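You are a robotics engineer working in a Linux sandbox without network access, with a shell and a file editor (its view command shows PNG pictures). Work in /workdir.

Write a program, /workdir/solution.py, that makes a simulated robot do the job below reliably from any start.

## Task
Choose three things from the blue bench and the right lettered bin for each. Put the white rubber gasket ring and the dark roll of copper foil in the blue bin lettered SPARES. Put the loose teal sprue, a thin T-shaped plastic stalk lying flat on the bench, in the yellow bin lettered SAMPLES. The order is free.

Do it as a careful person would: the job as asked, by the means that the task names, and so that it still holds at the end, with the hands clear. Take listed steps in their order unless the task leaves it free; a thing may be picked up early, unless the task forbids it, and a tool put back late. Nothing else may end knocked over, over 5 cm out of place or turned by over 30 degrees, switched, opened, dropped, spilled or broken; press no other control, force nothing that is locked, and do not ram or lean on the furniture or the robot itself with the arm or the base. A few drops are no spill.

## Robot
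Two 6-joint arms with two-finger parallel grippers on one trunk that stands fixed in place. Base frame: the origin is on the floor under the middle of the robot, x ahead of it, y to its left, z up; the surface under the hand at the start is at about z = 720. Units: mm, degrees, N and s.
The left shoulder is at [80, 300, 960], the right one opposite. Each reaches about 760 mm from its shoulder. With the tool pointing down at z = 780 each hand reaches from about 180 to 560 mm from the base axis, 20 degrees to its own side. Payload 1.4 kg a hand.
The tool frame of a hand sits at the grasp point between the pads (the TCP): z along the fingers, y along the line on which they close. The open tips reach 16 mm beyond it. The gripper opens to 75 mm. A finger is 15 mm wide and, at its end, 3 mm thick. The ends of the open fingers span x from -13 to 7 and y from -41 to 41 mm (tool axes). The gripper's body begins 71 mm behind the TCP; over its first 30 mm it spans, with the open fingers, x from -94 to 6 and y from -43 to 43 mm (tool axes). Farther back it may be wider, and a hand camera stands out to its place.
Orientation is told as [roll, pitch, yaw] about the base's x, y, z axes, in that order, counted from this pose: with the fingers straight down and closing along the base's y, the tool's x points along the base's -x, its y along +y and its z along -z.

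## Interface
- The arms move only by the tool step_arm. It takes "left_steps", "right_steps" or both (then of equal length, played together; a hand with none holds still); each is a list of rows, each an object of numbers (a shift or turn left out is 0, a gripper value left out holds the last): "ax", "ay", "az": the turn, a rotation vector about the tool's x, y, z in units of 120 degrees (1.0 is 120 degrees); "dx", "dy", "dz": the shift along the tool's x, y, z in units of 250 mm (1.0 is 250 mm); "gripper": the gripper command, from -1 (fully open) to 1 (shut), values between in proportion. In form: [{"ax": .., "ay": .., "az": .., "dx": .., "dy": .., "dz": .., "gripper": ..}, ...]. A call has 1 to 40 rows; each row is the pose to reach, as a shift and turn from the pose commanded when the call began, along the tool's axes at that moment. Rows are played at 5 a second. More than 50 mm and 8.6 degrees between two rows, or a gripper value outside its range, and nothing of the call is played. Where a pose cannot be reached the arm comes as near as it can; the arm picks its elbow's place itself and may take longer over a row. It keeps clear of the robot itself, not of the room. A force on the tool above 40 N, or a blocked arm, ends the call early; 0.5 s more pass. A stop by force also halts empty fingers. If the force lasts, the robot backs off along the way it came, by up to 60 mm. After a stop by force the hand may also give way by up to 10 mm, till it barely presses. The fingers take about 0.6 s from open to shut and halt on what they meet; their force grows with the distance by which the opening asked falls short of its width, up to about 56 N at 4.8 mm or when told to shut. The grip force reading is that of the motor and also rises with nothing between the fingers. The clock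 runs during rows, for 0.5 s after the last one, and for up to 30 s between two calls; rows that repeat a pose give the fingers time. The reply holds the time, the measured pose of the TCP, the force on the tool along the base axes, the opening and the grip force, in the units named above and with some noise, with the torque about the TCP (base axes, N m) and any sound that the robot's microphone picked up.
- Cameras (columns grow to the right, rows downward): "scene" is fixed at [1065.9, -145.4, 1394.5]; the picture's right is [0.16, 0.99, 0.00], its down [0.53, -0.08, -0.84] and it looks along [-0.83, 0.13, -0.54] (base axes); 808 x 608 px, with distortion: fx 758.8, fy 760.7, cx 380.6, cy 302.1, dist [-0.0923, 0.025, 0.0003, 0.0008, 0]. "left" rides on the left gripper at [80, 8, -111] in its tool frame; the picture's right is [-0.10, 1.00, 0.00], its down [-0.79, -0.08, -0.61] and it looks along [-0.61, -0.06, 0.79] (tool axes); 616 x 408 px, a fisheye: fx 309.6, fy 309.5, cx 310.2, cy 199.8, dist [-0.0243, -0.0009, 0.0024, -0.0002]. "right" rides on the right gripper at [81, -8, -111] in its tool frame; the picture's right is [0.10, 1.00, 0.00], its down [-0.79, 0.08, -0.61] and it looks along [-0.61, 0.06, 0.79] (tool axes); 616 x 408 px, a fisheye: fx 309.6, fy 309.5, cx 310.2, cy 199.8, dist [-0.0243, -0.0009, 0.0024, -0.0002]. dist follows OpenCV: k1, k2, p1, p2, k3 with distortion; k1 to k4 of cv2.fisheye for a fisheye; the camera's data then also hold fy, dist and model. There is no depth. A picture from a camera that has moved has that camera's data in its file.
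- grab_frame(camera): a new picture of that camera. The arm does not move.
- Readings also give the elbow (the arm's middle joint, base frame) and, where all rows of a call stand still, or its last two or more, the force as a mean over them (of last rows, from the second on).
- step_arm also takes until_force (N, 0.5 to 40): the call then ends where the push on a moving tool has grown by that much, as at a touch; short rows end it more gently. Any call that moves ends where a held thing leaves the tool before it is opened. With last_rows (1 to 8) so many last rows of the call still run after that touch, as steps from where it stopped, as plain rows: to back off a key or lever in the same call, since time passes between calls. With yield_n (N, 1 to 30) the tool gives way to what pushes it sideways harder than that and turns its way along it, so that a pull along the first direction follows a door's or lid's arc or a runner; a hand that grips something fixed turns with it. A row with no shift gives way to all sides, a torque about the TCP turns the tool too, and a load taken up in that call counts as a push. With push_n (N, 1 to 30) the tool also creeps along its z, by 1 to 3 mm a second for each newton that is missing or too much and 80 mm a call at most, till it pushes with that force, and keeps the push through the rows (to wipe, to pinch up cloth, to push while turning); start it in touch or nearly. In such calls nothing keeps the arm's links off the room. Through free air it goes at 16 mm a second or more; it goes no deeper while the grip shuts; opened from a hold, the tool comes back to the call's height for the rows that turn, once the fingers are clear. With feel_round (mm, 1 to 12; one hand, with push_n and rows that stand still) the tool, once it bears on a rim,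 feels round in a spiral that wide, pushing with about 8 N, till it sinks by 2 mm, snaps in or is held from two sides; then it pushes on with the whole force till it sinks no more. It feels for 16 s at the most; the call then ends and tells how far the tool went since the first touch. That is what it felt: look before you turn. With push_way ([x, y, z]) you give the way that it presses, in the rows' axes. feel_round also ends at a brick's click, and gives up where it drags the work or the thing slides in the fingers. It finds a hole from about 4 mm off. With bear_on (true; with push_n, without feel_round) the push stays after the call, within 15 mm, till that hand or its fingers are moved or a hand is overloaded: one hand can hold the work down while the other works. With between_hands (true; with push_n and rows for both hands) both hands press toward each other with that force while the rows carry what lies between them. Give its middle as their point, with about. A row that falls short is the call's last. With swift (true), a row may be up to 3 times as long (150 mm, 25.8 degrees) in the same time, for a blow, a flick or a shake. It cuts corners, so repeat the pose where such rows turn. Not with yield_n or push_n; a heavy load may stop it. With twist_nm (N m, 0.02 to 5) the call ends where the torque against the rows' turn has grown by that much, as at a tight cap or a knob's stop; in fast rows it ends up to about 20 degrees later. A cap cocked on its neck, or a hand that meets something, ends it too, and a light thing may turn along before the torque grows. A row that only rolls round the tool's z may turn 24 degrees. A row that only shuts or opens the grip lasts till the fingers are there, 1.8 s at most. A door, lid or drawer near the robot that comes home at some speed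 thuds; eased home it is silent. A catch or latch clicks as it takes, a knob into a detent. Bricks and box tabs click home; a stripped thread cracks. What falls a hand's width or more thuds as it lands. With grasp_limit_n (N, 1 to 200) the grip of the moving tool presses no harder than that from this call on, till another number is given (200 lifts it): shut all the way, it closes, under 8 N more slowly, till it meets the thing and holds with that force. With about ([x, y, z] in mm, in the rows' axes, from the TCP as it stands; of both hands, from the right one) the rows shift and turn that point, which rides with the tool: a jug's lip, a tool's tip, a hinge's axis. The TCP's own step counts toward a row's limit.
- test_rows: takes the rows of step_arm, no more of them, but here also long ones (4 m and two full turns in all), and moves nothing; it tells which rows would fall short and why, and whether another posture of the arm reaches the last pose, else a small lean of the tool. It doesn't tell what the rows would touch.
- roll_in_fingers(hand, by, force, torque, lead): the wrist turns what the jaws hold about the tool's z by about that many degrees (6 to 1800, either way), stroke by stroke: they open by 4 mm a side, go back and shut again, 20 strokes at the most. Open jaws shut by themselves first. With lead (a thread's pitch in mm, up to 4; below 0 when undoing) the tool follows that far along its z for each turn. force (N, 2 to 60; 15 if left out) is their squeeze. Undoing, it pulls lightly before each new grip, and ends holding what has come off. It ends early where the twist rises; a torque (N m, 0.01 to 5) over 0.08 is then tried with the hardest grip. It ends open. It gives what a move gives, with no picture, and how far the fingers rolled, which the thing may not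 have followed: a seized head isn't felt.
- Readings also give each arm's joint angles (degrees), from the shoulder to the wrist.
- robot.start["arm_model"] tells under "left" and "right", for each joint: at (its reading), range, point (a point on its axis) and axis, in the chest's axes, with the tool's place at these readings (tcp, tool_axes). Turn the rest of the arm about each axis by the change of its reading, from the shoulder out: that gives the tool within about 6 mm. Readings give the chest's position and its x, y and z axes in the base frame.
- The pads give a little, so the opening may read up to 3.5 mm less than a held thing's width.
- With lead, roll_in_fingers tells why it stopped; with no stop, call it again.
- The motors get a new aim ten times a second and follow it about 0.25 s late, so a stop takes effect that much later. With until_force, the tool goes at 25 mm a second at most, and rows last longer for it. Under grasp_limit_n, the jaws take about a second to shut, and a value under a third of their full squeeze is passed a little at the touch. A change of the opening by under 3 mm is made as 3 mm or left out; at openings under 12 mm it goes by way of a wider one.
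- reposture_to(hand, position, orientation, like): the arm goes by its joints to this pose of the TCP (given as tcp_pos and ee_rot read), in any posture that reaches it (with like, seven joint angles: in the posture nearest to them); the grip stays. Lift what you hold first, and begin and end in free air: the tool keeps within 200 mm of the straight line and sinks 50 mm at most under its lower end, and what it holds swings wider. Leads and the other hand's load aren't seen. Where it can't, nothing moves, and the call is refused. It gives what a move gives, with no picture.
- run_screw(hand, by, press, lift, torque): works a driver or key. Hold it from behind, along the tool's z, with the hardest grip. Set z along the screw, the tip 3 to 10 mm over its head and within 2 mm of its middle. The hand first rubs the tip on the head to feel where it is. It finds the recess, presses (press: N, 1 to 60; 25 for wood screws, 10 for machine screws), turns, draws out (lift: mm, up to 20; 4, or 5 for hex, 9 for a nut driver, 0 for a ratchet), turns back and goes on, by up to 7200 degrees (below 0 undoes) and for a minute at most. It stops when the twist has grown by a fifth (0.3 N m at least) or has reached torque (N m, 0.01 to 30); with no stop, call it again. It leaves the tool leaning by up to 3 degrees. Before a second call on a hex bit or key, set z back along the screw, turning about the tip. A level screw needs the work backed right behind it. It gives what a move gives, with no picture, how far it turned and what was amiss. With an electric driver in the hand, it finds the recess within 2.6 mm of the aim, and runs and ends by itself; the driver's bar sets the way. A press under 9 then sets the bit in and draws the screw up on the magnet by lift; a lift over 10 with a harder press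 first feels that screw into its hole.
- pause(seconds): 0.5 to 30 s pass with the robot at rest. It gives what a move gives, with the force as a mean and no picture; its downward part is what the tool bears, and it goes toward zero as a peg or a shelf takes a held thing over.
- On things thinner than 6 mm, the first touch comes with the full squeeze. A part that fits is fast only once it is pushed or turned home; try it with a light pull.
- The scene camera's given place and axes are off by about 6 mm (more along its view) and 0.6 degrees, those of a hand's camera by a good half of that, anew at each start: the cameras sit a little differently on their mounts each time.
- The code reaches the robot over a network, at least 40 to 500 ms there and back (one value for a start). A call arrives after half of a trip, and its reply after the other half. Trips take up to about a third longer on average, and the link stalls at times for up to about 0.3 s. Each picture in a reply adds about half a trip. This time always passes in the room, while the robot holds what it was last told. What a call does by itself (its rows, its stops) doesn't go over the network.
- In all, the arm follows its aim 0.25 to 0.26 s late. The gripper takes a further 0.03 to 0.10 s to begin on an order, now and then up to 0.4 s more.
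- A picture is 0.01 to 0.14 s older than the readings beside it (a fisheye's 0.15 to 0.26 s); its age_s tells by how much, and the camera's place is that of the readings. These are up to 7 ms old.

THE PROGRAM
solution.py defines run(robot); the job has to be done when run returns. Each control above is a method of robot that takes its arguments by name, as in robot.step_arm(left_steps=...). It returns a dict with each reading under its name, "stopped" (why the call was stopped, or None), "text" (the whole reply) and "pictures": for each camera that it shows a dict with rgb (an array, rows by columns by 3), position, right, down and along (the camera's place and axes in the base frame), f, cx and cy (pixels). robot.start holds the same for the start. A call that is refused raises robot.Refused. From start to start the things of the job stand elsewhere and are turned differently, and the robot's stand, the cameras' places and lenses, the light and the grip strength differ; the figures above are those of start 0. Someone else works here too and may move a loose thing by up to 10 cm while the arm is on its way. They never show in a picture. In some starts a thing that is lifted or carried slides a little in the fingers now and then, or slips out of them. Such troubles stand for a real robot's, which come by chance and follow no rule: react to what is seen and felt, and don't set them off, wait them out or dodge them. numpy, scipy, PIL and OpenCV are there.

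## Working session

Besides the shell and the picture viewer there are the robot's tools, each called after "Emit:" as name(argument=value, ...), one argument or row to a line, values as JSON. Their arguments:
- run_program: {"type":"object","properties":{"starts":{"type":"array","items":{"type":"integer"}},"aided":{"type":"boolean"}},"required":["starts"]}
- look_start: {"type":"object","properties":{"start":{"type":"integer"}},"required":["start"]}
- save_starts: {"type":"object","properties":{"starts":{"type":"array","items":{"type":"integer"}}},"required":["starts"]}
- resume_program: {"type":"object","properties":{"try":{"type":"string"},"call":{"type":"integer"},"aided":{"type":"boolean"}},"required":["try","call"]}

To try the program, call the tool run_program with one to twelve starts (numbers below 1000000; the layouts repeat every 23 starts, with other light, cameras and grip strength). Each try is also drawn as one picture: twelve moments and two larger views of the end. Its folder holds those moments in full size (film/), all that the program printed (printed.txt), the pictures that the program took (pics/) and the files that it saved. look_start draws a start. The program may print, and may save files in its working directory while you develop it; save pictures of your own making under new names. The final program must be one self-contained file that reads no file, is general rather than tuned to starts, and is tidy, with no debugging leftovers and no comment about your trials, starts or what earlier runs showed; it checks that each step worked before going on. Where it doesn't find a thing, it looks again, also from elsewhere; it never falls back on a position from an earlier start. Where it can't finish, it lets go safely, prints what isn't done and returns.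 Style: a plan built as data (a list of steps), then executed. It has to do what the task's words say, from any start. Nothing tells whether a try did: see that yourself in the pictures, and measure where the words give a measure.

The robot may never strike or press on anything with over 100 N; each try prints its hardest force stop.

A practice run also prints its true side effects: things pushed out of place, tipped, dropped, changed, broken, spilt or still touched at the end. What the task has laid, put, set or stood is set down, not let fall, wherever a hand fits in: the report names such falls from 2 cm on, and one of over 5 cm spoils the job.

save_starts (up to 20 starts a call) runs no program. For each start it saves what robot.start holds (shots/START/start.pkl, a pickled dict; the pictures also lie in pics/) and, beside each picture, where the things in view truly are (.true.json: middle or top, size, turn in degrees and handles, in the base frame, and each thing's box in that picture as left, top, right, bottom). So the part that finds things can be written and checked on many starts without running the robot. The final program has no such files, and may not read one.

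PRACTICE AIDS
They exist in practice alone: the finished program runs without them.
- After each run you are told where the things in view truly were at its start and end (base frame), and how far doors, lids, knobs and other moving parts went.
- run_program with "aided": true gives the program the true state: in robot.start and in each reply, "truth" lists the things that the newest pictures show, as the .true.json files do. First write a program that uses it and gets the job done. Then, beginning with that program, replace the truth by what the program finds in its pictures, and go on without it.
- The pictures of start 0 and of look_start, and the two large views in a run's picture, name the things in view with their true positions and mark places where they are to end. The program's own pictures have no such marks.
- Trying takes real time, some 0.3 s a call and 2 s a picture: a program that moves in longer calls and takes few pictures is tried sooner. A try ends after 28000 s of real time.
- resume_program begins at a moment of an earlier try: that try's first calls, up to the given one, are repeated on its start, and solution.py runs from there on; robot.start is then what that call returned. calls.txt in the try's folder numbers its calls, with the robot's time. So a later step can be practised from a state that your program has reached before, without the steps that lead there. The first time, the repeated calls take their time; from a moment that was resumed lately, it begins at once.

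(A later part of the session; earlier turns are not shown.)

```bash
cd /workdir && cat src/p0* src/p1* src/p2*
```

```text
"""Put the gasket ring and the foil roll in the SPARES bin and the sprue in the SAMPLES bin.

The arms are not quite where they read. So every hand picture is matched to the paint
pattern of the bench, which tells where that hand truly is and calibrates its arm. The
things are found by fitting their outlines to the matched pictures, and grips and places
are chosen for reach and for room around the hand. Units: mm, and radians unless stated.
"""
import contextlib
import functools
import itertools
from collections import Counter, namedtuple

import cv2
import numpy as np
from scipy.spatial.transform import Rotation

cv2.ipp.setUseIPP(False)  # the plain routines are far quicker on small patches

RING, ROLL, SPRUE = "gasket ring", "roll of copper foil", "sprue"
SPARES, SAMPLES = "SPARES bin", "SAMPLES bin"

Step = namedtuple("Step", "action thing bin", defaults=(None, None))
PLAN = [
    Step("survey"),
    Step("stow", RING, SPARES),
    Step("stow", ROLL, SPARES),
    Step("stow", SPRUE, SAMPLES),
    Step("confirm", RING, SPARES),
    Step("confirm", ROLL, SPARES),
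    Step("confirm", SPRUE, SAMPLES),
    Step("withdraw"),
]

BENCH = 720.0
BIN_FLOOR = BENCH + 4
RIM = BENCH + 125
HANDS = ("left", "right")
FULL_GAP = 75.0


class Trouble(Exception):
    """A step did not work out."""


# ---------------------------------------------------------------- geometry

X, Y, Z = np.eye(3)


def frame(position=(0, 0, 0), turn=(0, 0, 0)):
    """4 x 4 poses from positions and rotation vectors, one or many."""
    position, turn = np.broadcast_arrays(np.asarray(position, float), np.asarray(turn, float))
    pose = np.zeros(position.shape[:-1] + (4, 4))
    matrices = Rotation.from_rotvec(turn.reshape(-1, 3).copy()).as_matrix()
    pose[..., :3, :3] = matrices.reshape(position.shape + (3,))
    pose[..., :3, 3], pose[..., 3, 3] = position, 1
    return pose


def turn_of(matrix):
    return Rotation.from_matrix(matrix[..., :3, :3]).as_rotvec()


def nudged(pose, shift=(0, 0, 0), turn=(0, 0, 0)):
    """The pose shifted along, and turned on the spot about, the base's axes."""
    result = frame(0 * np.asarray(shift), turn) @ pose
    result[..., :3, 3] = pose[..., :3, 3] + shift
    return result


def difference(pose, origin):
    """The shift and turn that nudge origin to pose, as six numbers."""
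    return np.r_[pose[:3, 3] - origin[:3, 3], turn_of(pose[:3, :3] @ origin[:3, :3].T)]


def transform(pose, points):
    return points @ np.swapaxes(pose[..., :3, :3], -1, -2) + pose[..., None, :3, 3]


def unit(vectors):
    return vectors / np.linalg.norm(vectors, axis=-1, keepdims=True)


def ramp(value, zero, one):
    return np.clip((value - zero) / (one - zero), 0, 1)


def corners(low, high):
    return np.array(list(itertools.product(*zip(low, high))), float)


def circle(radius, z, count=32):
    angles = np.linspace(0, 2 * np.pi, count, endpoint=False)
    return np.c_[radius * np.cos(angles), radius * np.sin(angles), np.full(count, z)]


def prism_distance(aside, above):
    """One signed distance from those in two directions at right angles."""
    return np.hypot(np.maximum(aside, 0), np.maximum(above, 0)) + np.minimum(np.maximum(aside, above), 0)


def box_distance(u, v, half_u, half_v):
    return prism_distance(np.abs(u) - half_u, np.abs(v) - half_v)


# ---------------------------------------------------------------- the robot's build

ARM_BASE = {"left": np.array([60.0, 300, 960]), "right": np.array([60.0, -300, 960])}
LINKS = [((0, 0, 0), Z), ((20, 0, 0), Y), ((0, 0, 264), Y), ((245, 0, 60), Y),
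         ((0, 0, -74), X), ((0, 0, 0), Z)]
DOWN = frame(turn=np.pi * Y)
TOOL = frame((-44, 0, -166.3)) @ DOWN
CAMERA = np.array([80.0, 0, -111])  # in the tool frame, roughly
UPPER_ARM, FOREARM, FOREARM_BEND = 264.0, np.hypot(245, 60), np.arctan2(60, 245)


def arm_frames(hand, joints):
    """The frames of the six joints, then that of the tool."""
    frames = [frame(ARM_BASE[hand])]
    for (offset, axis), angle in zip(LINKS, np.transpose(joints)):
        frames.append(frames[-1] @ frame(offset, np.multiply.outer(angle, axis)))
    return frames[1:] + [frames[-1] @ TOOL]


def arm_joints(hand, pose):
    """The joint angles for tool poses, and whether the arm gets there with some to spare."""
    x, y, z, position = (pose[..., :3, k] for k in range(4))
    wrist = position + 166.3 * -z - 44 * x - ARM_BASE[hand]
    radius, swing = np.hypot(wrist[..., 0], wrist[..., 1]), np.arctan2(wrist[..., 1], wrist[..., 0])
    out = np.stack([np.cos(swing), np.sin(swing), 0 * swing], -1)
    pitch = np.arctan2(-(z * out).sum(-1), -z[..., 2])
    ahead, above = radius - 20 + 74 * np.sin(pitch), wrist[..., 2] + 74 * np.cos(pitch)
    span = np.clip(np.hypot(ahead, above), 50, UPPER_ARM + FOREARM - 0.01)
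    at_shoulder = np.arccos((UPPER_ARM**2 + span**2 - FOREARM**2) / (2 * UPPER_ARM * span))
    at_elbow = np.arccos((UPPER_ARM**2 + FOREARM**2 - span**2) / (2 * UPPER_ARM * FOREARM))
    shoulder = np.pi / 2 - np.arctan2(above, ahead) - at_shoulder
    elbow = np.pi / 2 + FOREARM_BEND - at_elbow
    bend = pitch - shoulder - elbow
    forward = np.cos(pitch)[..., None] * out - np.sin(pitch)[..., None] * Z
    sway = np.arcsin((z * np.cross(Z, out)).sum(-1))
    roll = np.arctan2(-(y * forward).sum(-1), -(x * forward).sum(-1))
    fits = ((span < 506) & (radius > 190) & (np.abs(swing) < np.radians(135))
            & (np.abs(bend + np.pi / 2) < np.radians(82)) & (np.abs(roll) < np.radians(108)))
    return np.stack([swing, shoulder, elbow, bend, sway, roll], -1), fits


def hand_parts(gap):
    """The gripper as convex parts in the tool frame, each given by its eight corners."""
    parts = [corners((-94, -43, -101), (6, 43, -62))]
    for side in (-1, 1):
        pad = side * gap / 2
        levels = [corners((back, pad, z), (7, pad + side * thick, z))[::2]
                  for back, thick, z in ((-10, 3, 16), (-24, 8, -15), (-52, 24, -50))]
        parts += [np.r_[levels[0], levels[1]], np.r_[levels[1], levels[2]],
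                  corners((-94, pad, -66), (7, pad + side * 24, -48))]
    return parts


def edges_of(part):
    return [(part[i], part[j]) for i, j in itertools.combinations(range(8), 2) if i ^ j in (1, 2, 4)]


def points_along(edges):
    points = np.concatenate([np.linspace(a, b, 2 + int(np.linalg.norm(np.subtract(a, b)) / 13)) for a, b in edges])
    return points[np.unique(np.round(points / 3), axis=0, return_index=True)[1]]


@functools.lru_cache
def hand_points(gap):
    """Points along the edges of the gripper, its camera and the camera's stalk."""
    camera = np.array([(x, y, z) for y in (-20, 20) for x, z in ((73, -121), (87, -104), (90, -137), (105, -119))])
    edges = [edge for part in hand_parts(gap) + [camera] for edge in edges_of(part)]
    return points_along(edges + [((-15, y, -118), (76, y, -118)) for y in (-9, 9)])


WRIST_MOTOR = points_along(edges_of(corners((-88, -20, -190), (-30, 20, -137))))


def body_points(hand, poses, gap):
    """Points on the hand and the wrist in the base frame, for one or many tool poses."""
    unrolled = poses @ frame((-44, 0, 0), arm_joints(hand, poses)[0][..., 5:] * Z)
    return np.concatenate([transform(poses, hand_points(gap)), transform(unrolled, WRIST_MOTOR)], -2)


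def read_pose(reading, hand):
    turn = Rotation.from_euler("xyz", reading[f"{hand}_ee_rot"], degrees=True).as_rotvec()
    return frame(reading[f"{hand}_tcp_pos"], turn) @ DOWN


# ---------------------------------------------------------------- pictures

class Grid:
    """A level raster over the space that the arms can work in."""

    def __init__(self, step, low=(-150, -850), high=(800, 900)):
        self.step, self.low = step, np.array(low, float)
        self.x, self.y = np.meshgrid(*(np.arange(a, b, step, dtype=np.float32) for a, b in zip(low, high)))

    def at(self, z):
        return np.dstack([self.x, self.y, np.zeros_like(self.x) + np.float32(z)])

    def point(self, column, row):
        return self.low + self.step * np.array([column, row])


Sight = namedtuple("Sight", "camera tool read")  # a camera, and the poses of its tool and itself as read
PATTERN_GRID = Grid(1.5)
PATCH = 13  # half the width of a matched patch, in cells


def colour_maps(rgb):
    """How much each pixel looks like each material, and its brightness on a log scale."""
    red, green, blue = cv2.split(cv2.GaussianBlur(rgb.astype(np.float32), (0, 0), 0.7))
    pale = np.minimum(np.minimum(red, green), blue)
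    depth = (blue - red) / (blue + 10)
    hue = (green - red) / np.maximum(blue - red, 5) - 0.2 * depth
    painted = (depth > 0.6) & (blue > 90) & (blue < 250) & (hue > 0.255) & (hue < 0.42)
    bench_hue = float(np.median(hue[painted])) if painted.sum() > 500 else 0.315
    warmth = green / (red + 5)
    copper = ramp((red - blue) / (red + 15), 0.15, 0.35) * ramp(warmth, 0.92, 0.82) * ramp(red, 40, 75)
    glare = ramp(red, 160, 200) * ramp(red / (blue + 1), 0.68, 0.76)
    return {
        "paint": (blue - red) / (blue + red + 20),
        "blue": ramp(bench_hue - hue, 0.02, 0.06) * ramp(depth, 0.22, 0.36) * ramp(blue, 22, 42),
        "yellow": (ramp((green - blue) / (green + 15), 0.1, 0.3) * ramp(warmth, 0.6, 0.7)
                   * ramp(warmth, 1.2, 1.08) * ramp(green, 40, 65)),
        "copper": np.maximum(copper, 0.8 * glare),
        "teal": (ramp((green - red) / (green + 20), 0.02, 0.09) * ramp(blue / (green + 1), 1.4, 1.2)
                 * ramp(blue / (green + 1), 0.5, 0.65) * ramp(green, 55, 100)),
        "white": ramp(pale, 60, 110) * ramp(pale / (np.maximum(red, blue) + 1), 0.45, 0.62),
        "log pale": np.log(pale + 20),
        "log red and blue": np.log(np.dstack([red, blue]) + 20),
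    }


class View:
    """A picture, the pose of its camera as read, and the best estimate of the true pose."""

    def __init__(self, camera, picture, reading):
        self.camera, self.rgb = camera, picture["rgb"]
        self.focal = float(picture["f"]), float(picture["fy"])
        self.centre = float(picture["cx"]), float(picture["cy"])
        self.lens = [float(k) for k in picture["dist"]]
        self.fisheye = picture["model"] == "fisheye"
        axes = np.array([picture["right"], picture["down"], picture["along"]], float).T
        self.pose = self.read = frame(picture["position"], turn_of(axes))
        self.tool = read_pose(reading, camera) if camera in HANDS else None
        self.free = np.zeros(self.rgb.shape[:2], np.uint8)
        self.free[3:-3, 3:-3] = 1
        if self.fisheye:
            rows, columns = np.indices(self.free.shape)
            self.free[np.hypot(columns - self.centre[0], rows - self.centre[1]) > self.focal[0]] = 0
        for hand in HANDS:
            self.cover_arm(hand, reading)
        self.maps = colour_maps(self.rgb * self.white_balance(reading))
        self.flat = self.usable = self.spots = None
        self.matched = False

    @property
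    def sight(self):
        return Sight(self.camera, self.tool, self.read)

    def white_balance(self, reading):
        """The gains that make the grey grippers look grey."""
        body = np.any([self.outline(transform(read_pose(reading, hand), corners((-80, -30, -95), (-5, 30, -62))))
                       for hand in HANDS if self.camera in (hand, "scene")], 0)
        grey = np.median(self.rgb[body], axis=0) + 1 if body.sum() > 500 else np.ones(3)
        gains = grey[1] / grey * [0.99, 1, 0.97]
        return gains if np.abs(np.log(gains)).max() < 0.55 else 1

    def cover_arm(self, hand, reading):
        """Take an arm out of the free part of the picture."""
        tool = read_pose(reading, hand)
        for part in hand_parts(reading[f"{hand}_gripper_width"]):
            self.free[self.outline(transform(tool, part), 8)] = 0
        joints = [pose[:3, 3] for pose in arm_frames(hand, arm_joints(hand, tool)[0])[1:5]]
        if hand != self.camera:
            joints.append(transform(tool, np.array([[-44.0, 0, -110]]))[0])
        for a, b in zip(joints, joints[1:3] if hand == self.camera else joints[1:]):
            for middle in np.linspace(a, b, 6):
                if (middle - self.pose[:3, 3]) @ self.pose[:3, 2] > 60:
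                    self.free[self.outline(middle + corners((-36,) * 3, (36,) * 3))] = 0

    def project(self, points):
        points = np.asarray(points, np.float32)
        local = (points - self.pose[:3, 3].astype(np.float32)) @ self.pose[:3, :3].astype(np.float32)
        x, y, z, k = local[..., 0], local[..., 1], local[..., 2], self.lens
        if self.fisheye:
            radius = np.hypot(x, y) + 1e-6
            angle = np.arctan2(radius, z)
            square = np.minimum(angle * angle, 2)
            scale = angle * (1 + square * (k[0] + square * (k[1] + square * (k[2] + square * k[3])))) / radius
            x, y = x * scale, y * scale
        else:
            x, y = x / np.maximum(z, 1), y / np.maximum(z, 1)
            square = np.minimum(x * x + y * y, 1.5)
            scale = 1 + square * (k[0] + square * (k[1] + square * k[4]))
            x, y = (x * scale + 2 * k[2] * x * y + k[3] * (square + 2 * x * x),
                    y * scale + 2 * k[3] * x * y + k[2] * (square + 2 * y * y))
        return np.stack([x * self.focal[0] + self.centre[0], y * self.focal[1] + self.centre[1]], -1)

    @staticmethod
    def sample(image, pixels):
        values = cv2.remap(image, pixels.reshape(-1, *pixels.shape[-2:]), None, cv2.INTER_LINEAR)
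        return values.reshape(pixels.shape[:-1] + image.shape[2:])

    def outline(self, points, grow=0):
        """The pixels that the convex hull of the points covers."""
        share = np.linspace(0, 1, 7)[:, None, None, None]
        pixels = self.project((points[:, None] * share + points * (1 - share)).reshape(-1, 3))
        hull = cv2.convexHull(np.clip(pixels, -3000, 3000).astype(np.int32))
        mask = cv2.fillConvexPoly(np.zeros(self.free.shape, np.uint8), hull, 1)
        return cv2.polylines(mask, [hull], True, 1, 2 * grow + 1) > 0

    def pixel_size(self, points):
        """How much of a level surface one pixel covers at these points."""
        rays = points - self.pose[:3, 3]
        return (rays * rays).sum(-1) / np.maximum(-rays[..., 2], 1) / self.focal[0]

    def flatten(self, things):
        """Redraw the bare bench as seen from straight above, and choose patches worth matching."""
        bare = self.free.copy()
        for thing in things:
            bare[self.outline(transform(thing.seat, thing.hull), 3)] = 0
        points = PATTERN_GRID.at(BENCH)
        pixels = self.project(points)
        paint = self.sample(self.maps["paint"], pixels)
        shade = self.sample(self.maps["log red and blue"], pixels)[..., 1]
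        self.flat = np.dstack([paint, 0.35 * (shade - cv2.blur(shade, (35, 35)))])
        window = (2 * PATCH + 1,) * 2
        sharp = (self.sample(bare, pixels) > 0) & (self.pixel_size(points) < 4.5)
        self.usable = cv2.erode(sharp.astype(np.uint8), np.ones(window, np.uint8), borderValue=0) > 0
        detail = cv2.cornerMinEigenVal(cv2.GaussianBlur(paint, (0, 0), 1.5), 2 * PATCH - 5)
        detail *= self.usable & (cv2.blur(np.float32(paint > 0.3), window) > 0.08)
        cell = 14
        rows, columns = np.array(detail.shape) // cell
        cells = detail[:rows * cell, :columns * cell].reshape(rows, cell, columns, cell).swapaxes(1, 2)
        self.spots = [np.array([i, j]) * cell + divmod(cells[i, j].argmax(), cell)
                      for i, j in np.argwhere(cells.max((2, 3)) > 1e-5)]


# ---------------------------------------------------------------- where the cameras truly are

Link = namedtuple("Link", "first second first_rays second_rays spread")
Fix = namedtuple("Fix", "sight pose")  # a sight and the true pose of its camera


def match(first, second, distance):
    """The rays, in each camera's axes, along which two views show the same bench spots."""
    pairs, reach = [], int(distance / PATTERN_GRID.step)
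    for row, column in first.spots:
        top, left = max(row - reach, PATCH), max(column - reach, PATCH)
        area = second.flat[top - PATCH:row + reach + PATCH + 1, left - PATCH:column + reach + PATCH + 1]
        usable = second.usable[top:top + area.shape[0] - 2 * PATCH, left:left + area.shape[1] - 2 * PATCH]
        if usable.mean() < 0.15:
            continue
        patch = first.flat[row - PATCH:row + PATCH + 1, column - PATCH:column + PATCH + 1]
        scores = cv2.matchTemplate(area, patch, cv2.TM_CCOEFF_NORMED)
        i, j = np.unravel_index(np.argmax(scores * usable), scores.shape)
        peak = scores[max(i - 1, 0):i + 2, max(j - 1, 0):j + 2]
        if peak.shape != (3, 3) or not usable[i, j] or peak[1, 1] < max(0.72, peak.max()):
            continue
        twist = (peak[0, 2] + peak[2, 0] - peak[0, 0] - peak[2, 2]) / 4
        bend = [[2 * peak[1, 1] - peak[1, 0] - peak[1, 2], twist],
                [twist, 2 * peak[1, 1] - peak[0, 1] - peak[2, 1]]]
        if np.linalg.eigvalsh(bend)[0] > 0.004:
            dx, dy = np.linalg.solve(bend, [(peak[1, 2] - peak[1, 0]) / 2, (peak[2, 1] - peak[0, 1]) / 2])
            pairs.append(np.r_[PATTERN_GRID.point(column, row), BENCH,
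                               PATTERN_GRID.point(left + j + dx, top + i + dy), BENCH])
    here, there = np.hsplit(np.reshape(pairs, (-1, 6)), 2)
    return Link(first, second, transform(np.linalg.inv(first.pose), here),
                transform(np.linalg.inv(second.pose), there),
                0.4 + 0.3 * np.hypot(first.pixel_size(here), second.pixel_size(there)))


def on_bench(pose, rays):
    rays = rays @ pose[:3, :3].T
    return pose[:3, 3] + rays * (BENCH - pose[2, 3]) / np.minimum(rays[:, 2:], -1e-3)


def error_covariance(sights):
    """How the pose errors of cameras go together.

    A hand camera's error comes from its mount and from its arm's joints. A joint's error
    is mostly constant; smaller parts of it change with the posture.
    """
    steady, slow, quick = np.radians([[0.6, 0.6, 1.0, 2.2, 1.7, 2.2], [0.1, 0.15, 0.25, 0.3, 0.2, 0.15],
                                      [0.1, 0.1, 0.1, 0.3, 0.2, 0.2]]) ** 2
    levers = []
    for camera, tool, pose in sights:
        if camera not in HANDS:
            levers.append((None, None, np.diag([3, 3, 4, 0.006, 0.006, 0.006])))
            continue
        joints = arm_joints(camera, tool)[0]
        columns = []
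        for joint, (_, axis) in zip(arm_frames(camera, joints), LINKS):
            axis = joint[:3, :3] @ axis
            columns.append(np.r_[np.cross(axis, pose[:3, 3] - joint[:3, 3]), axis])
        mount = np.kron(np.eye(2), pose[:3, :3]) * [1.5, 1.5, 3, 0.004, 0.004, 0.004]
        levers.append((joints, np.transpose(columns), mount))
    covariance = np.diag(np.tile([0.4, 0.4, 0.4, 0.001, 0.001, 0.001], len(sights)) ** 2)
    for (i, first), (j, second) in itertools.product(enumerate(levers), repeat=2):
        if sights[i].camera == sights[j].camera:
            block = covariance[6 * i:6 * i + 6, 6 * j:6 * j + 6]
            block += first[2] @ second[2].T
            if sights[i].camera in HANDS:
                apart = np.linalg.norm(first[0] - second[0])
                share = steady + slow * np.exp(-(apart / 0.8) ** 2) + quick * np.exp(-apart / 0.3)
                block += first[1] * share @ second[1].T
    return covariance


def expected_errors(sights, fixes):
    """Mean and covariance of the pose errors of sights, given earlier fixes."""
    fixes = [fix for fix in fixes if fix.sight.camera in {sight.camera for sight in sights}]
    fixes = fixes[:6] + fixes[6:][-18:]
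    covariance = error_covariance(sights + [fix.sight for fix in fixes])
    count = 6 * len(sights)
    gain = np.linalg.solve(covariance[count:, count:], covariance[count:, :count]).T
    errors = np.ravel([difference(fix.pose, fix.sight.read) for fix in fixes])
    return gain @ errors, covariance[:count, :count] - gain @ covariance[count:, :count]


def adjust(views, links, mean, covariance):
    """Move the views until linked rays meet on the bench. Returns how many of the pairs agree."""
    whiten = np.linalg.inv(np.linalg.cholesky(covariance))
    steps = np.tile([1e-2, 1e-2, 1e-2, 1e-5, 1e-5, 1e-5], len(views))

    def poses(errors):
        return {view: nudged(view.read, error[:3], error[3:]) for view, error in zip(views, errors.reshape(-1, 6))}

    def misses(errors):
        moved = poses(errors)
        return np.concatenate([(on_bench(moved.get(link.first, link.first.pose), link.first_rays)
                                - on_bench(moved.get(link.second, link.second.pose), link.second_rays))[:, :2]
                               / link.spread[:, None] for link in links])

    errors = np.concatenate([difference(view.pose, view.read) for view in views])
    for tolerance in (6, 3, 2, 1.3, 1, 1):
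        miss = misses(errors)
        weight = 0.5 / (1 + (miss * miss).sum(1, keepdims=True) / tolerance**2)
        slopes = [((misses(errors + step) - miss) * weight).ravel() / step.max() for step in np.diag(steps)]
        errors = errors - np.linalg.lstsq(np.r_[np.transpose(slopes), whiten],
                                          np.r_[(miss * weight).ravel(), whiten @ (errors - mean)], rcond=None)[0]
    for view, pose in poses(errors).items():
        view.pose = pose
    return int((np.linalg.norm(misses(errors), axis=1) < 1.5).sum())


def aim_roughly(view, links):
    """Turn a view the way that most of its matches vote for."""
    rays = unit(np.concatenate([link.first_rays for link in links]))
    wanted = np.concatenate([on_bench(link.second.pose, link.second_rays) for link in links]) - view.pose[:3, 3]
    tolerance, wanted = 0.008 + 5 / np.linalg.norm(wanted, axis=1), unit(wanted)
    most, start = 5, view.pose[:3, :3]
    for pair in np.random.default_rng(0).integers(len(rays), size=(400, 2)) if len(rays) > most else ():
        left, _, right = np.linalg.svd(wanted[pair].T @ rays[pair] + 0.0005 * start)
        votes = (np.linalg.norm(rays @ (left @ right).T - wanted, axis=1) < tolerance).sum()
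        if votes > most and np.trace(left @ right @ start.T) > 1 + 2 * np.cos(0.2):
            most, view.pose = votes, frame(view.pose[:3, 3], turn_of(left @ right))


def register(view, references, fixes, things):
    """Find a hand view's true pose from the bench pattern; failing that, take the expected one."""
    mean, covariance = expected_errors([view.sight], fixes)
    expected = nudged(view.read, mean[:3], mean[3:])
    calibrated = any(fix.sight.camera == view.camera for fix in fixes)
    if not calibrated:
        covariance += np.diag([8, 8, 5, 0.01, 0.01, 0.01]) ** 2
    for rough_reach in (0, 30) if calibrated else (60,):
        view.pose = expected
        view.flatten(things)
        references = sorted(references, key=lambda other: -sum(other.usable[tuple(s)] for s in view.spots))[:5]
        if rough_reach:
            links = [match(view, other, rough_reach) for other in references]
            aim_roughly(view, links)
            adjust([view], links, mean, covariance)
            view.flatten(things)
        links = [match(view, other, 12) for other in references]
        agreeing = adjust([view], links, mean, covariance)
        surprise = difference(view.pose, view.read) - mean
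        credible = not calibrated or surprise @ np.linalg.solve(covariance, surprise) < 150
        view.matched = credible and agreeing >= max(12, 0.35 * sum(len(link.spread) for link in links))
        if view.matched:
            return
    view.pose = expected


def register_together(views):
    """Settle all views at once, so that no single camera's error decides where the bench is."""
    links = [match(first, second, 9) for first, second in itertools.combinations(views[::-1], 2)]
    if links:
        adjust(views, links, *expected_errors([view.sight for view in views], []))


def mount_shift(views):
    """Where a camera truly sits on its hand, against the readings, from views of the shut fingers."""
    height = np.r_[14.5, 14.5, np.linspace(12, -40, 14)]
    width = np.r_[0.4, 0.8, np.interp(-height[2:], [-12, 12, 40], [2.1, 6.1, 18.7])]
    outward = np.array([[0, 0, 1.0]] * 2 + [[0, 1.0, 0.3]] * 14)
    edge = np.c_[np.full(16, 7), width, height]
    edge, outward = np.r_[edge, edge * [1, -1, 1]], np.r_[outward, outward * [1, -1, 1]]
    axes = views[0].tool[:3, :3].T @ views[0].read[:3, :3]
    shifts = np.array(list(itertools.product(np.arange(-7, 7.1, 0.35), repeat=2))) @ axes[:, :2].T
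    contrast = 0
    for view in views:
        shade = view.maps["log red and blue"]
        mount = np.linalg.inv(view.read) @ view.tool
        inner, outer = (view.sample(shade, view.project(transform(view.pose @ mount, edge + side - shifts[:, None])))
                        for side in (-0.7 * outward, 0.7 * outward))
        contrast = contrast + np.tanh(np.linalg.norm(inner - outer, axis=-1) / 0.4).mean(1) / len(views)
    return shifts[np.argmax(contrast - 0.001 * (shifts * shifts).sum(1))]
```

```bash
cd /workdir && cat src/p3* src/p4*
```

```text
# ---------------------------------------------------------------- the things

Grip = namedtuple("Grip", "pose cost")  # the tool's pose in the thing's frame


class Thing:
    """Something on the bench. Its seat is its frame, with the origin under its middle."""

    round = False         # whether its yaw is of no account
    colour = edge = None  # the maps that show its surface and the step at its outline
    step = 0.3            # a clear step in the edge map
    levels = ()           # heights at which it fills its outline
    hull = None           # points whose convex hull holds it
    plain = 0.45          # the score from which it counts as seen
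    strides = (3, 1.6, 0.8, 0.5)  # the steps by which it is fitted

    def __init__(self, name):
        self.name, self.seat = name, None

    @property
    def top(self):
        return float(self.seat[2, 3] + self.hull[:, 2].max())

    def shift_from(self, seat):
        """How far any part of it is from where it would be in that seat."""
        points = np.zeros((1, 3)) if self.round else self.hull
        return np.linalg.norm(transform(self.seat, points) - transform(seat, points), axis=1).max()

    def could_be_at(self, seat):
        return True

    def local(self, points):
        """The x and y of points in this thing's frame."""
        (cos, _, _, x), (sin, _, _, y) = self.seat[:2].tolist()
        x, y = points[..., 0] - x, points[..., 1] - y
        return x * cos + y * sin, y * cos - x * sin

    def outline(self, u, v):
        """Signed distance to its outline as seen from above."""
        raise NotImplementedError

    def probes(self, eye, blur):
        """Points on it, and twice as many just off it, for a camera at eye in its frame."""
        raise NotImplementedError

    def contrast(self, shades):
        """The step in the edge map between the three sets of probes."""
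        return np.maximum(shades[:, 0] - shades[:, 1:].max(1), 0)

    def distance(self, points):
        return prism_distance(self.outline(*self.local(points)), points[..., 2] - self.top)

    def hides(self, points, eye):
        """Whether it stands between the points and the eye."""
        rise = np.clip((self.top - points[..., 2:]) / (eye[2] - points[..., 2:]), 0, 1)
        inside = np.array([self.outline(*self.local(points + (eye - points) * (rise * share))) < 0
                           for share in np.linspace(0, 1, 7)])
        return inside.any(0) & ~inside.all(0)


class Bin(Thing):
    """An open bin. Its front, at -x, is cut down and bears the label."""

    step, levels, plain, strides = 0.6, (10, 62, 115), 0.35, (6, 3, 1.6, 0.8, 0.5)
    hull = np.r_[corners((-111, -70, 0), (111, 70, 0))[::2], corners((-117, -74.5, 125), (117, 74.5, 125))[::2]]

    def __init__(self, name, colour):
        super().__init__(name)
        self.colour = self.edge = colour

    def could_be_at(self, seat):
        """Its ends look much alike, so a bin that seems to have turned right round has not."""
        return self.seat is None or self.seat[:3, 0] @ seat[:3, 0] > 0

    def outline(self, u, v):
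        return box_distance(u, v, 117.5, 75)

    def distance(self, points):
        (u, v), z = self.local(points), points[..., 2] - BENCH
        flare = 0.04 * np.clip(z, 0, 125)
        walls = np.minimum(box_distance(u, np.abs(v) - 71, 117.5, 4), box_distance(u - 111 - flare / 5, v, 6, 75))
        return np.minimum(prism_distance(walls, z - 125), prism_distance(box_distance(u + 112, v, 4, 75), z - 74))

    def holds(self, points):
        return self.outline(*self.local(points)) < -3

    def probes(self, eye, blur):
        edges = []
        for a, b in edges_of(self.hull):
            sides = (self.hull - eye) @ np.cross(a - eye, b - eye) / 1e4
            if sides.max() < 0.01 or sides.min() > -0.01:
                a, b = (a, b) if sides.sum() < 0 else (b, a)
                cut_down = a[0] == b[0] == -117
                edges.append([end * ([0.97, 0.8, 0.56] if cut_down else 1) for end in (a, b)])
        if eye[0] < -160:
            edges += [np.array([(-114, -side * 48, z), (-114, side * 48, z)]) for side, z in ((1, 31), (-1, 55))]
        points, outwards = [], []
        for a, b in edges:
            count = int(np.linalg.norm(a - b) / 14)
            points += list(np.linspace(a, b, count + 2)[1:-1])
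            outwards += [unit(np.cross(a - eye, b - eye)) * (1.5 + blur)] * count
        points = np.array(points)
        return points - outwards, points + outwards, points + outwards


def flat_grips(contacts):
    """Grips with the fingertips on the floor, at contacts given as (x, y, heading of the hand, cost)."""
    grips = []
    for (x, y, heading, cost), lean, tilt in itertools.product(contacts, (-20, -10, 0, 10, 20, 30), (-12, 0, 12)):
        pose = frame((x, y, 0), heading * Z) @ frame(turn=np.radians(tilt) * X) @ frame(turn=np.radians(-lean) * Y)
        pose = pose @ DOWN @ frame((2, 0, -13))
        pose[2, 3] -= transform(pose, corners((-8, -4, 16), (4, 4, 16)))[:, 2].min()
        grips.append(Grip(pose, cost + abs(lean) * 0.3 + abs(tilt) * 0.6))
    return grips


class Ring(Thing):
    colour, edge, levels, hull = "white", "log pale", (4,), np.r_[circle(33, 0, 16), circle(33, 7, 16)]
    round, flat, gap, pinches, squeeze, held_gaps = True, True, 26.0, (4.2, 3.2, 2.2), 14, (1.8, 12.0)
    grips = flat_grips([(0, 29, 0, 0), (0, -29, 0, 0)])

    def outline(self, u, v):
        return np.abs(np.hypot(u, v) - 29) - 3.5

    def distance(self, points):
        return prism_distance(np.hypot(*self.local(points)) - 33, points[..., 2] - self.top)

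    def probes(self, eye, blur):
        return circle(29, 4), circle(24.5 - blur, 4), circle(33.5 + blur, 4)


class Sprue(Thing):
    colour, edge, step, levels = "teal", "log pale", 0.25, (3.5,)
    hull = np.array([(x, y, z) for z in (0, 7) for x, y in
                     [(-65, 0), (-40, 0), (-15, 0), (10, 0), (35, 0), (62, -17), (65, 0), (62, 17)]], float)
    flat, gap, pinches, squeeze, held_gaps = True, 26.0, (0,), 25, (1.5, 12.0)
    grips = flat_grips([(x, 0, heading, cost) for x, cost in ((14, 0), (32, 3), (-4, 4)) for heading in (0, np.pi)])

    def outline(self, u, v):
        return np.minimum(box_distance(u, v, 64.5, 3.5), box_distance(u - 60, v, 2.5, 16.5))

    def probes(self, eye, blur):
        along = np.linspace(-60, 52, 20)
        points = np.r_[np.c_[along, np.zeros(20)], [(60, y) for y in (-14, -11.5, -9, 9, 11.5, 14)]]
        aside = np.r_[np.outer(4.2 + along / 70 + blur, (0, 1)), [(3 + blur, 0)] * 6]
        return tuple(np.c_[points + side * aside, np.full(26, 3.5)] for side in (0, -1, 1))


class Roll(Thing):
    colour, edge, levels, hull = "copper", "log red and blue", (82,), np.r_[circle(30, 0, 16), circle(30, 84, 16)]
    round, flat, step, plain, gap, pinches, squeeze, held_gaps = True, False, 0.5, 0.35, FULL_GAP, (0,), 45, (50.0, 66.0)
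    grips = [Grip(frame((0, 0, height), np.radians(-lean) * Y) @ DOWN @ frame((3, 0, 0)), lean * 0.15 + cost)
             for lean in (0, 8, 16, 24, 30, 36) for height, cost in ((62, 0), (70, 3))]

    def outline(self, u, v):
        return np.hypot(u, v) - 30

    def probes(self, eye, blur):
        inner, outer = (np.r_[circle(29.7 + off, 82), circle(15 + off, 84, 16)] for off in (-1 - blur, 1 + blur))
        return inner, outer, outer

    def contrast(self, shades):
        return np.linalg.norm(shades[:, 0] - shades[:, 1], axis=-1)


# ---------------------------------------------------------------- finding the things

SEARCH_GRID = Grid(3.0)
Sighting = namedtuple("Sighting", "score seen seat")  # seen adds up the share of the thing that each view shows


def visible(view, points, blockers):
    clear = view.sample(view.free, view.project(points)) > 0
    for blocker in blockers:
        clear &= ~blocker.hides(points, view.pose[:3, 3])
    return clear


def rate(thing, views, seat, shifts, blockers, blur=0.0):
    """How well the thing's outline shows at seats near one, and how much of it is in view."""
    total, weights, seen = np.zeros(len(shifts)), 0.0, 0.0
    for view in views:
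        size = np.linalg.norm(seat[:3, 3] - view.pose[:3, 3]) / view.focal[0]
        probes = np.array(thing.probes(np.linalg.solve(seat, view.pose[:, 3])[:3], blur + size))
        clear = visible(view, transform(seat, probes), blockers).all(0)
        if clear.any():
            pixels = view.project(transform((seat @ shifts)[:, None], probes[:, clear]))
            contrast = thing.contrast(view.sample(view.maps[thing.edge], pixels))
            values = np.tanh(contrast / thing.step) * view.sample(view.maps[thing.colour], pixels[:, 0])
            weight = 1 / (0.6 + size)
            total += weight * values.sum(1) / len(clear)
            weights += weight * clear.mean()
            seen += clear.mean()
    return total / max(weights, 1e-6), seen


def sighting_at(thing, views, seat, blockers):
    scores, seen = rate(thing, views, seat, frame()[None], blockers)
    return Sighting(scores[0], seen, seat)


def refine(thing, views, seat, blockers):
    """The best fit of the thing near a seat."""
    steps = range(-2, 3)
    offsets = np.array(list(itertools.product(steps, steps, [0], [0], [0], [0] if thing.round else steps)))
    for stride in thing.strides:
        trials = offsets * stride * [1, 1, 0, 0, 0, 1 / 70]
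        scores = rate(thing, views, seat, frame(*np.hsplit(trials, 2)), blockers, max(stride - 1, 0))[0]
        seat = seat @ frame(*np.split(np.average(trials, 0, np.exp((scores - scores.max()) / 0.012)), 2))
    return sighting_at(thing, views, seat, blockers)


def likely_spots(thing, views, blockers, allowed):
    """Spots at which the thing's colour fills its outline and stops there."""
    found = seen = 0
    for view in views:
        points = np.array([SEARCH_GRID.at(BENCH + level) for level in thing.levels])
        clear = np.float32(visible(view, points, blockers))
        colour = view.sample(view.maps[thing.colour], view.project(points))
        found = found + np.where(clear > 0, colour, 1).min(0) * clear.mean(0)
        seen = seen + clear.mean(0)
    evidence = found / (seen + 0.2)
    reach = int((np.linalg.norm(thing.hull[:, :2], axis=1).max() + 20) / SEARCH_GRID.step)
    x, y = np.meshgrid(*[np.arange(-reach, reach + 1) * SEARCH_GRID.step] * 2)
    best, best_yaw = np.zeros_like(evidence), np.zeros_like(evidence)
    for yaw in [0.0] if thing.round else np.radians(np.arange(0, 360, 6)):
        distance = thing.outline(x * np.cos(yaw) + y * np.sin(yaw), y * np.cos(yaw) - x * np.sin(yaw))
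        inside, around = distance < 0, (distance > 3) & (distance < 14)
        scores = cv2.filter2D(evidence, -1, np.float32(inside / inside.sum() - around / around.sum()))
        best_yaw[scores > best], best = yaw, np.maximum(best, scores)
    best *= allowed
    peaks = np.argwhere((best > 0.08) & (best == cv2.dilate(best, np.ones((9, 9), np.uint8))))
    peaks = sorted(peaks, key=lambda peak: -best[tuple(peak)])[:6]
    spots = [np.r_[SEARCH_GRID.point(column, row), best_yaw[row, column]] for row, column in peaks]
    return spots + [spot + np.pi * Z for spot in spots[:3] if not thing.round]


def merit(sighting):
    """The score of a sighting where the thing was expected, less if little of it is in view."""
    return sighting.score * min(1, sighting.seen + 0.35)


def merit_unexpected(sighting):
    """The score of a sighting in a new place, less if no second view bears it out."""
    return merit(sighting) * (0.65 + 0.35 * ramp(sighting.seen, 1.0, 1.6))


def search(thing, views, blockers, bins, allowed):
    """The best sighting of a thing on the bench or in one of the bins."""
    sightings = [Sighting(0, 0, None)]
    for spot in likely_spots(thing, views, blockers, allowed):
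        floor = BIN_FLOOR if any(container.holds(spot) for container in bins) else BENCH
        seat = frame(np.r_[spot[:2], floor], spot[2] * Z)
        if thing.could_be_at(seat):
            sightings.append(refine(thing, views, seat, blockers))
    return max(sightings, key=merit_unexpected)


def paint_share(views):
    """For each cell of the search grid, the share of the views that show blue paint there."""
    found = seen = 0
    for view in views:
        pixels = view.project(SEARCH_GRID.at(BENCH))
        clear = view.sample(view.free, pixels) > 0
        found, seen = found + clear * (view.sample(view.maps["paint"], pixels) > 0.22), seen + clear
    return np.float32(found / np.maximum(seen, 1))


def bench_area(paint):
    """The cells of the search grid that lie on or next to the bench, within the arms' reach."""
    hull = cv2.convexHull(cv2.findNonZero(np.uint8(cv2.blur(paint, (15, 15)) > 0.7 * paint.max())))
    area = cv2.dilate(cv2.fillConvexPoly(np.zeros(paint.shape, np.uint8), hull, 1), np.ones((21, 21), np.uint8))
    points = SEARCH_GRID.at(BENCH)[..., :2]
    return (area > 0) & (np.min([np.linalg.norm(points - base[:2], axis=-1) for base in ARM_BASE.values()], 0) < 700)


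# ---------------------------------------------------------------- choosing grips and places

TRAVEL_HEIGHT = RIM + 32  # nothing of a travelling hand or its load hangs lower
LEVEL = 20.0              # the rise from one pose of a column to the next
DETOUR = 45.0             # the cost of setting a thing down on the bench and taking it again
YAWS = frame(turn=np.outer(np.radians(np.arange(0, 360, 15)), Z))

Column = namedtuple("Column", "cost seat poses")  # the tool's poses from a thing's seat up to travel height
Transfer = namedtuple("Transfer", "cost hand grip pick place")


def crowding(room):
    return np.where(room > 3, 70 * np.exp(-np.abs(room) / 7), np.inf)


def room_around(points, obstacles):
    """The least distance from each set of points to the obstacles and to the robot's own beam."""
    points = np.float32(points)
    beam = prism_distance(box_distance(points[..., 0] - 40, points[..., 1], 110, 420), points[..., 2] - 865)
    return np.min([beam] + [obstacle.distance(points) for obstacle in obstacles], 0).min(-1)


def pose_costs(hand, poses, gap, obstacles):
    """How awkward tool poses are for the arm and how tight for the hand."""
    joints, fits = arm_joints(hand, poses)
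    costs = np.full(len(poses), np.inf)
    for some in np.array_split(np.flatnonzero(fits), fits.sum() // 100 + 1) if fits.any() else ():
        costs[some] = (crowding(room_around(body_points(hand, poses[some], gap), obstacles))
                       + 8 * ramp(-joints[some, 2], 0.5, 0.95) + 1.5 * joints[some, 5] ** 2)
    return costs


def within_reach(hand, pose):
    """The pose leant outward as little as the arm needs to get there, or as it is if that does not help."""
    outward = unit((pose[:3, 3] - ARM_BASE[hand]) * [1, 1, 0])
    leant = nudged(pose, turn=np.outer(np.radians(np.arange(0, 50)), np.cross(outward, Z)))
    return leant[arm_joints(hand, leant)[1].argmax()]


def way_up(hand, pose, load):
    """Poses from this one straight up to travel height, with a load given by points in the tool frame."""
    poses = [pose]
    while transform(poses[-1], np.r_[hand_points(FULL_GAP), load])[:, 2].min() < TRAVEL_HEIGHT:
        poses.append(within_reach(hand, nudged(poses[-1], LEVEL * Z)))
    return np.array(poses)


def load_points(thing, grip):
    return transform(np.linalg.inv(grip.pose), thing.hull)


def hover_level(thing, grip):
    """The pose of a column at which the fingertips are well clear of the thing."""
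    return int(np.ceil((thing.hull[:, 2].max() + 38 - grip.pose[2, 3]) / LEVEL))


def best_column(hand, thing, grip, seats, costs, obstacles, placing):
    """The cheapest way down to one of the seats, each of which has a cost of its own."""
    poses, load, best = seats @ grip.pose, load_points(thing, grip), Column(np.inf, None, None)
    bounds = costs + pose_costs(hand, poses, thing.gap, obstacles)
    for index in np.argsort(bounds)[:8]:
        if bounds[index] >= best.cost:
            break
        column = way_up(hand, poses[index], load)
        eye = transform(column[hover_level(thing, grip)], CAMERA[None])[0]
        hull = transform(seats[index], thing.hull)
        hidden = np.any([obstacle.hides(hull, eye) for obstacle in obstacles], 0).mean()
        tightest = pose_costs(hand, column[1:], thing.gap, obstacles).max()
        cost = max(bounds[index], costs[index] + tightest - 6) + 30 * hidden
        if placing:
            cost += 0.3 * crowding(room_around(transform(column, load), obstacles).min())
        best = min(best, Column(cost, seats[index], column), key=lambda option: option.cost)
    return best


def own_seats(thing):
    return thing.seat @ YAWS if thing.round else thing.seat[None]


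def seats_in(container, thing, obstacles):
    """The seats that a thing can take in a bin, and how tight each of them is."""
    places = frame([(u, v, BIN_FLOOR - BENCH) for u in range(-70, 71, 10) for v in range(-30, 31, 10)])
    seats = (container.seat @ places[:, None] @ YAWS).reshape(-1, 4, 4)
    costs = crowding(room_around(transform(seats, thing.hull), obstacles))
    return seats[np.isfinite(costs)], costs[np.isfinite(costs)]


def cost_to_follower(thing, seats, follower, container, obstacles):
    """For each seat of a round thing in a bin, how hard it then is to set another round thing beside it."""
    obstacles = [obstacle for obstacle in obstacles if obstacle is not follower]
    other_seats, tightness = seats_in(container, follower, obstacles)
    costs = tightness + np.min([
        grip.cost + pose_costs(hand, other_seats @ grip.pose, follower.gap, obstacles)
        + min(DETOUR, pose_costs(hand, own_seats(follower) @ grip.pose, follower.gap, obstacles).min())
        for hand in HANDS for grip in follower.grips], 0, initial=300)
    order = np.argsort(costs)
    spots, cheapest = np.unique(other_seats[order, :2, 3].round(), axis=0, return_index=True)
    apart, costs = np.linalg.norm(seats[:, None, :2, 3] - spots, axis=-1), costs[order[cheapest]]
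    return np.min(costs + crowding(apart - thing.hull[:, 0].max() - follower.hull[:, 0].max()), 1, initial=300)


def nearer_hand(pose):
    return min(HANDS, key=lambda hand: np.linalg.norm(ARM_BASE[hand] - pose[:3, 3]))


def seats_on_bench(thing, goal, paint, obstacles):
    """Seats on bare paint from which the arm nearest to a goal can take the thing on."""
    base = ARM_BASE[nearer_hand(goal)]
    size = 2 * int((thing.hull[:, 0].max() + 10) / SEARCH_GRID.step) + 1
    points = SEARCH_GRID.at(BENCH)[::8, ::8][cv2.blur(paint, (size, size))[::8, ::8] > 0.7]
    room = room_around(points[:, None], obstacles) - thing.hull[:, 0].max()
    costs = crowding(room / 3) + 0.3 * np.abs(np.linalg.norm((points - base)[:, :2], axis=1) - 390)
    chosen = np.argsort(costs)[:40]
    return (frame(points[chosen])[:, None] @ YAWS).reshape(-1, 4, 4), np.repeat(costs[chosen], len(YAWS))


def best_transfer(thing, seats, costs, obstacles, doubts):
    """The cheapest hand, grip and columns that take the thing to one of the seats.

    doubts adds to the cost of each (hand, grip number) that has already failed.
    """
    picks, own, best = [], own_seats(thing), Transfer(np.inf, None, None, None, None)
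    for hand, (number, grip) in itertools.product(HANDS, enumerate(thing.grips)):
        pick = best_column(hand, thing, grip, own, np.zeros(len(own)), obstacles, False)
        picks.append(Transfer(pick.cost + grip.cost + doubts[hand, number], hand, number, pick, None))
    for option in sorted(picks, key=lambda option: option.cost):
        if option.cost + costs.min(initial=np.inf) < best.cost:
            place = best_column(option.hand, thing, thing.grips[option.grip], seats, costs, obstacles, True)
            best = min(best, option._replace(cost=option.cost + place.cost, place=place), key=lambda t: t.cost)
    return best
```

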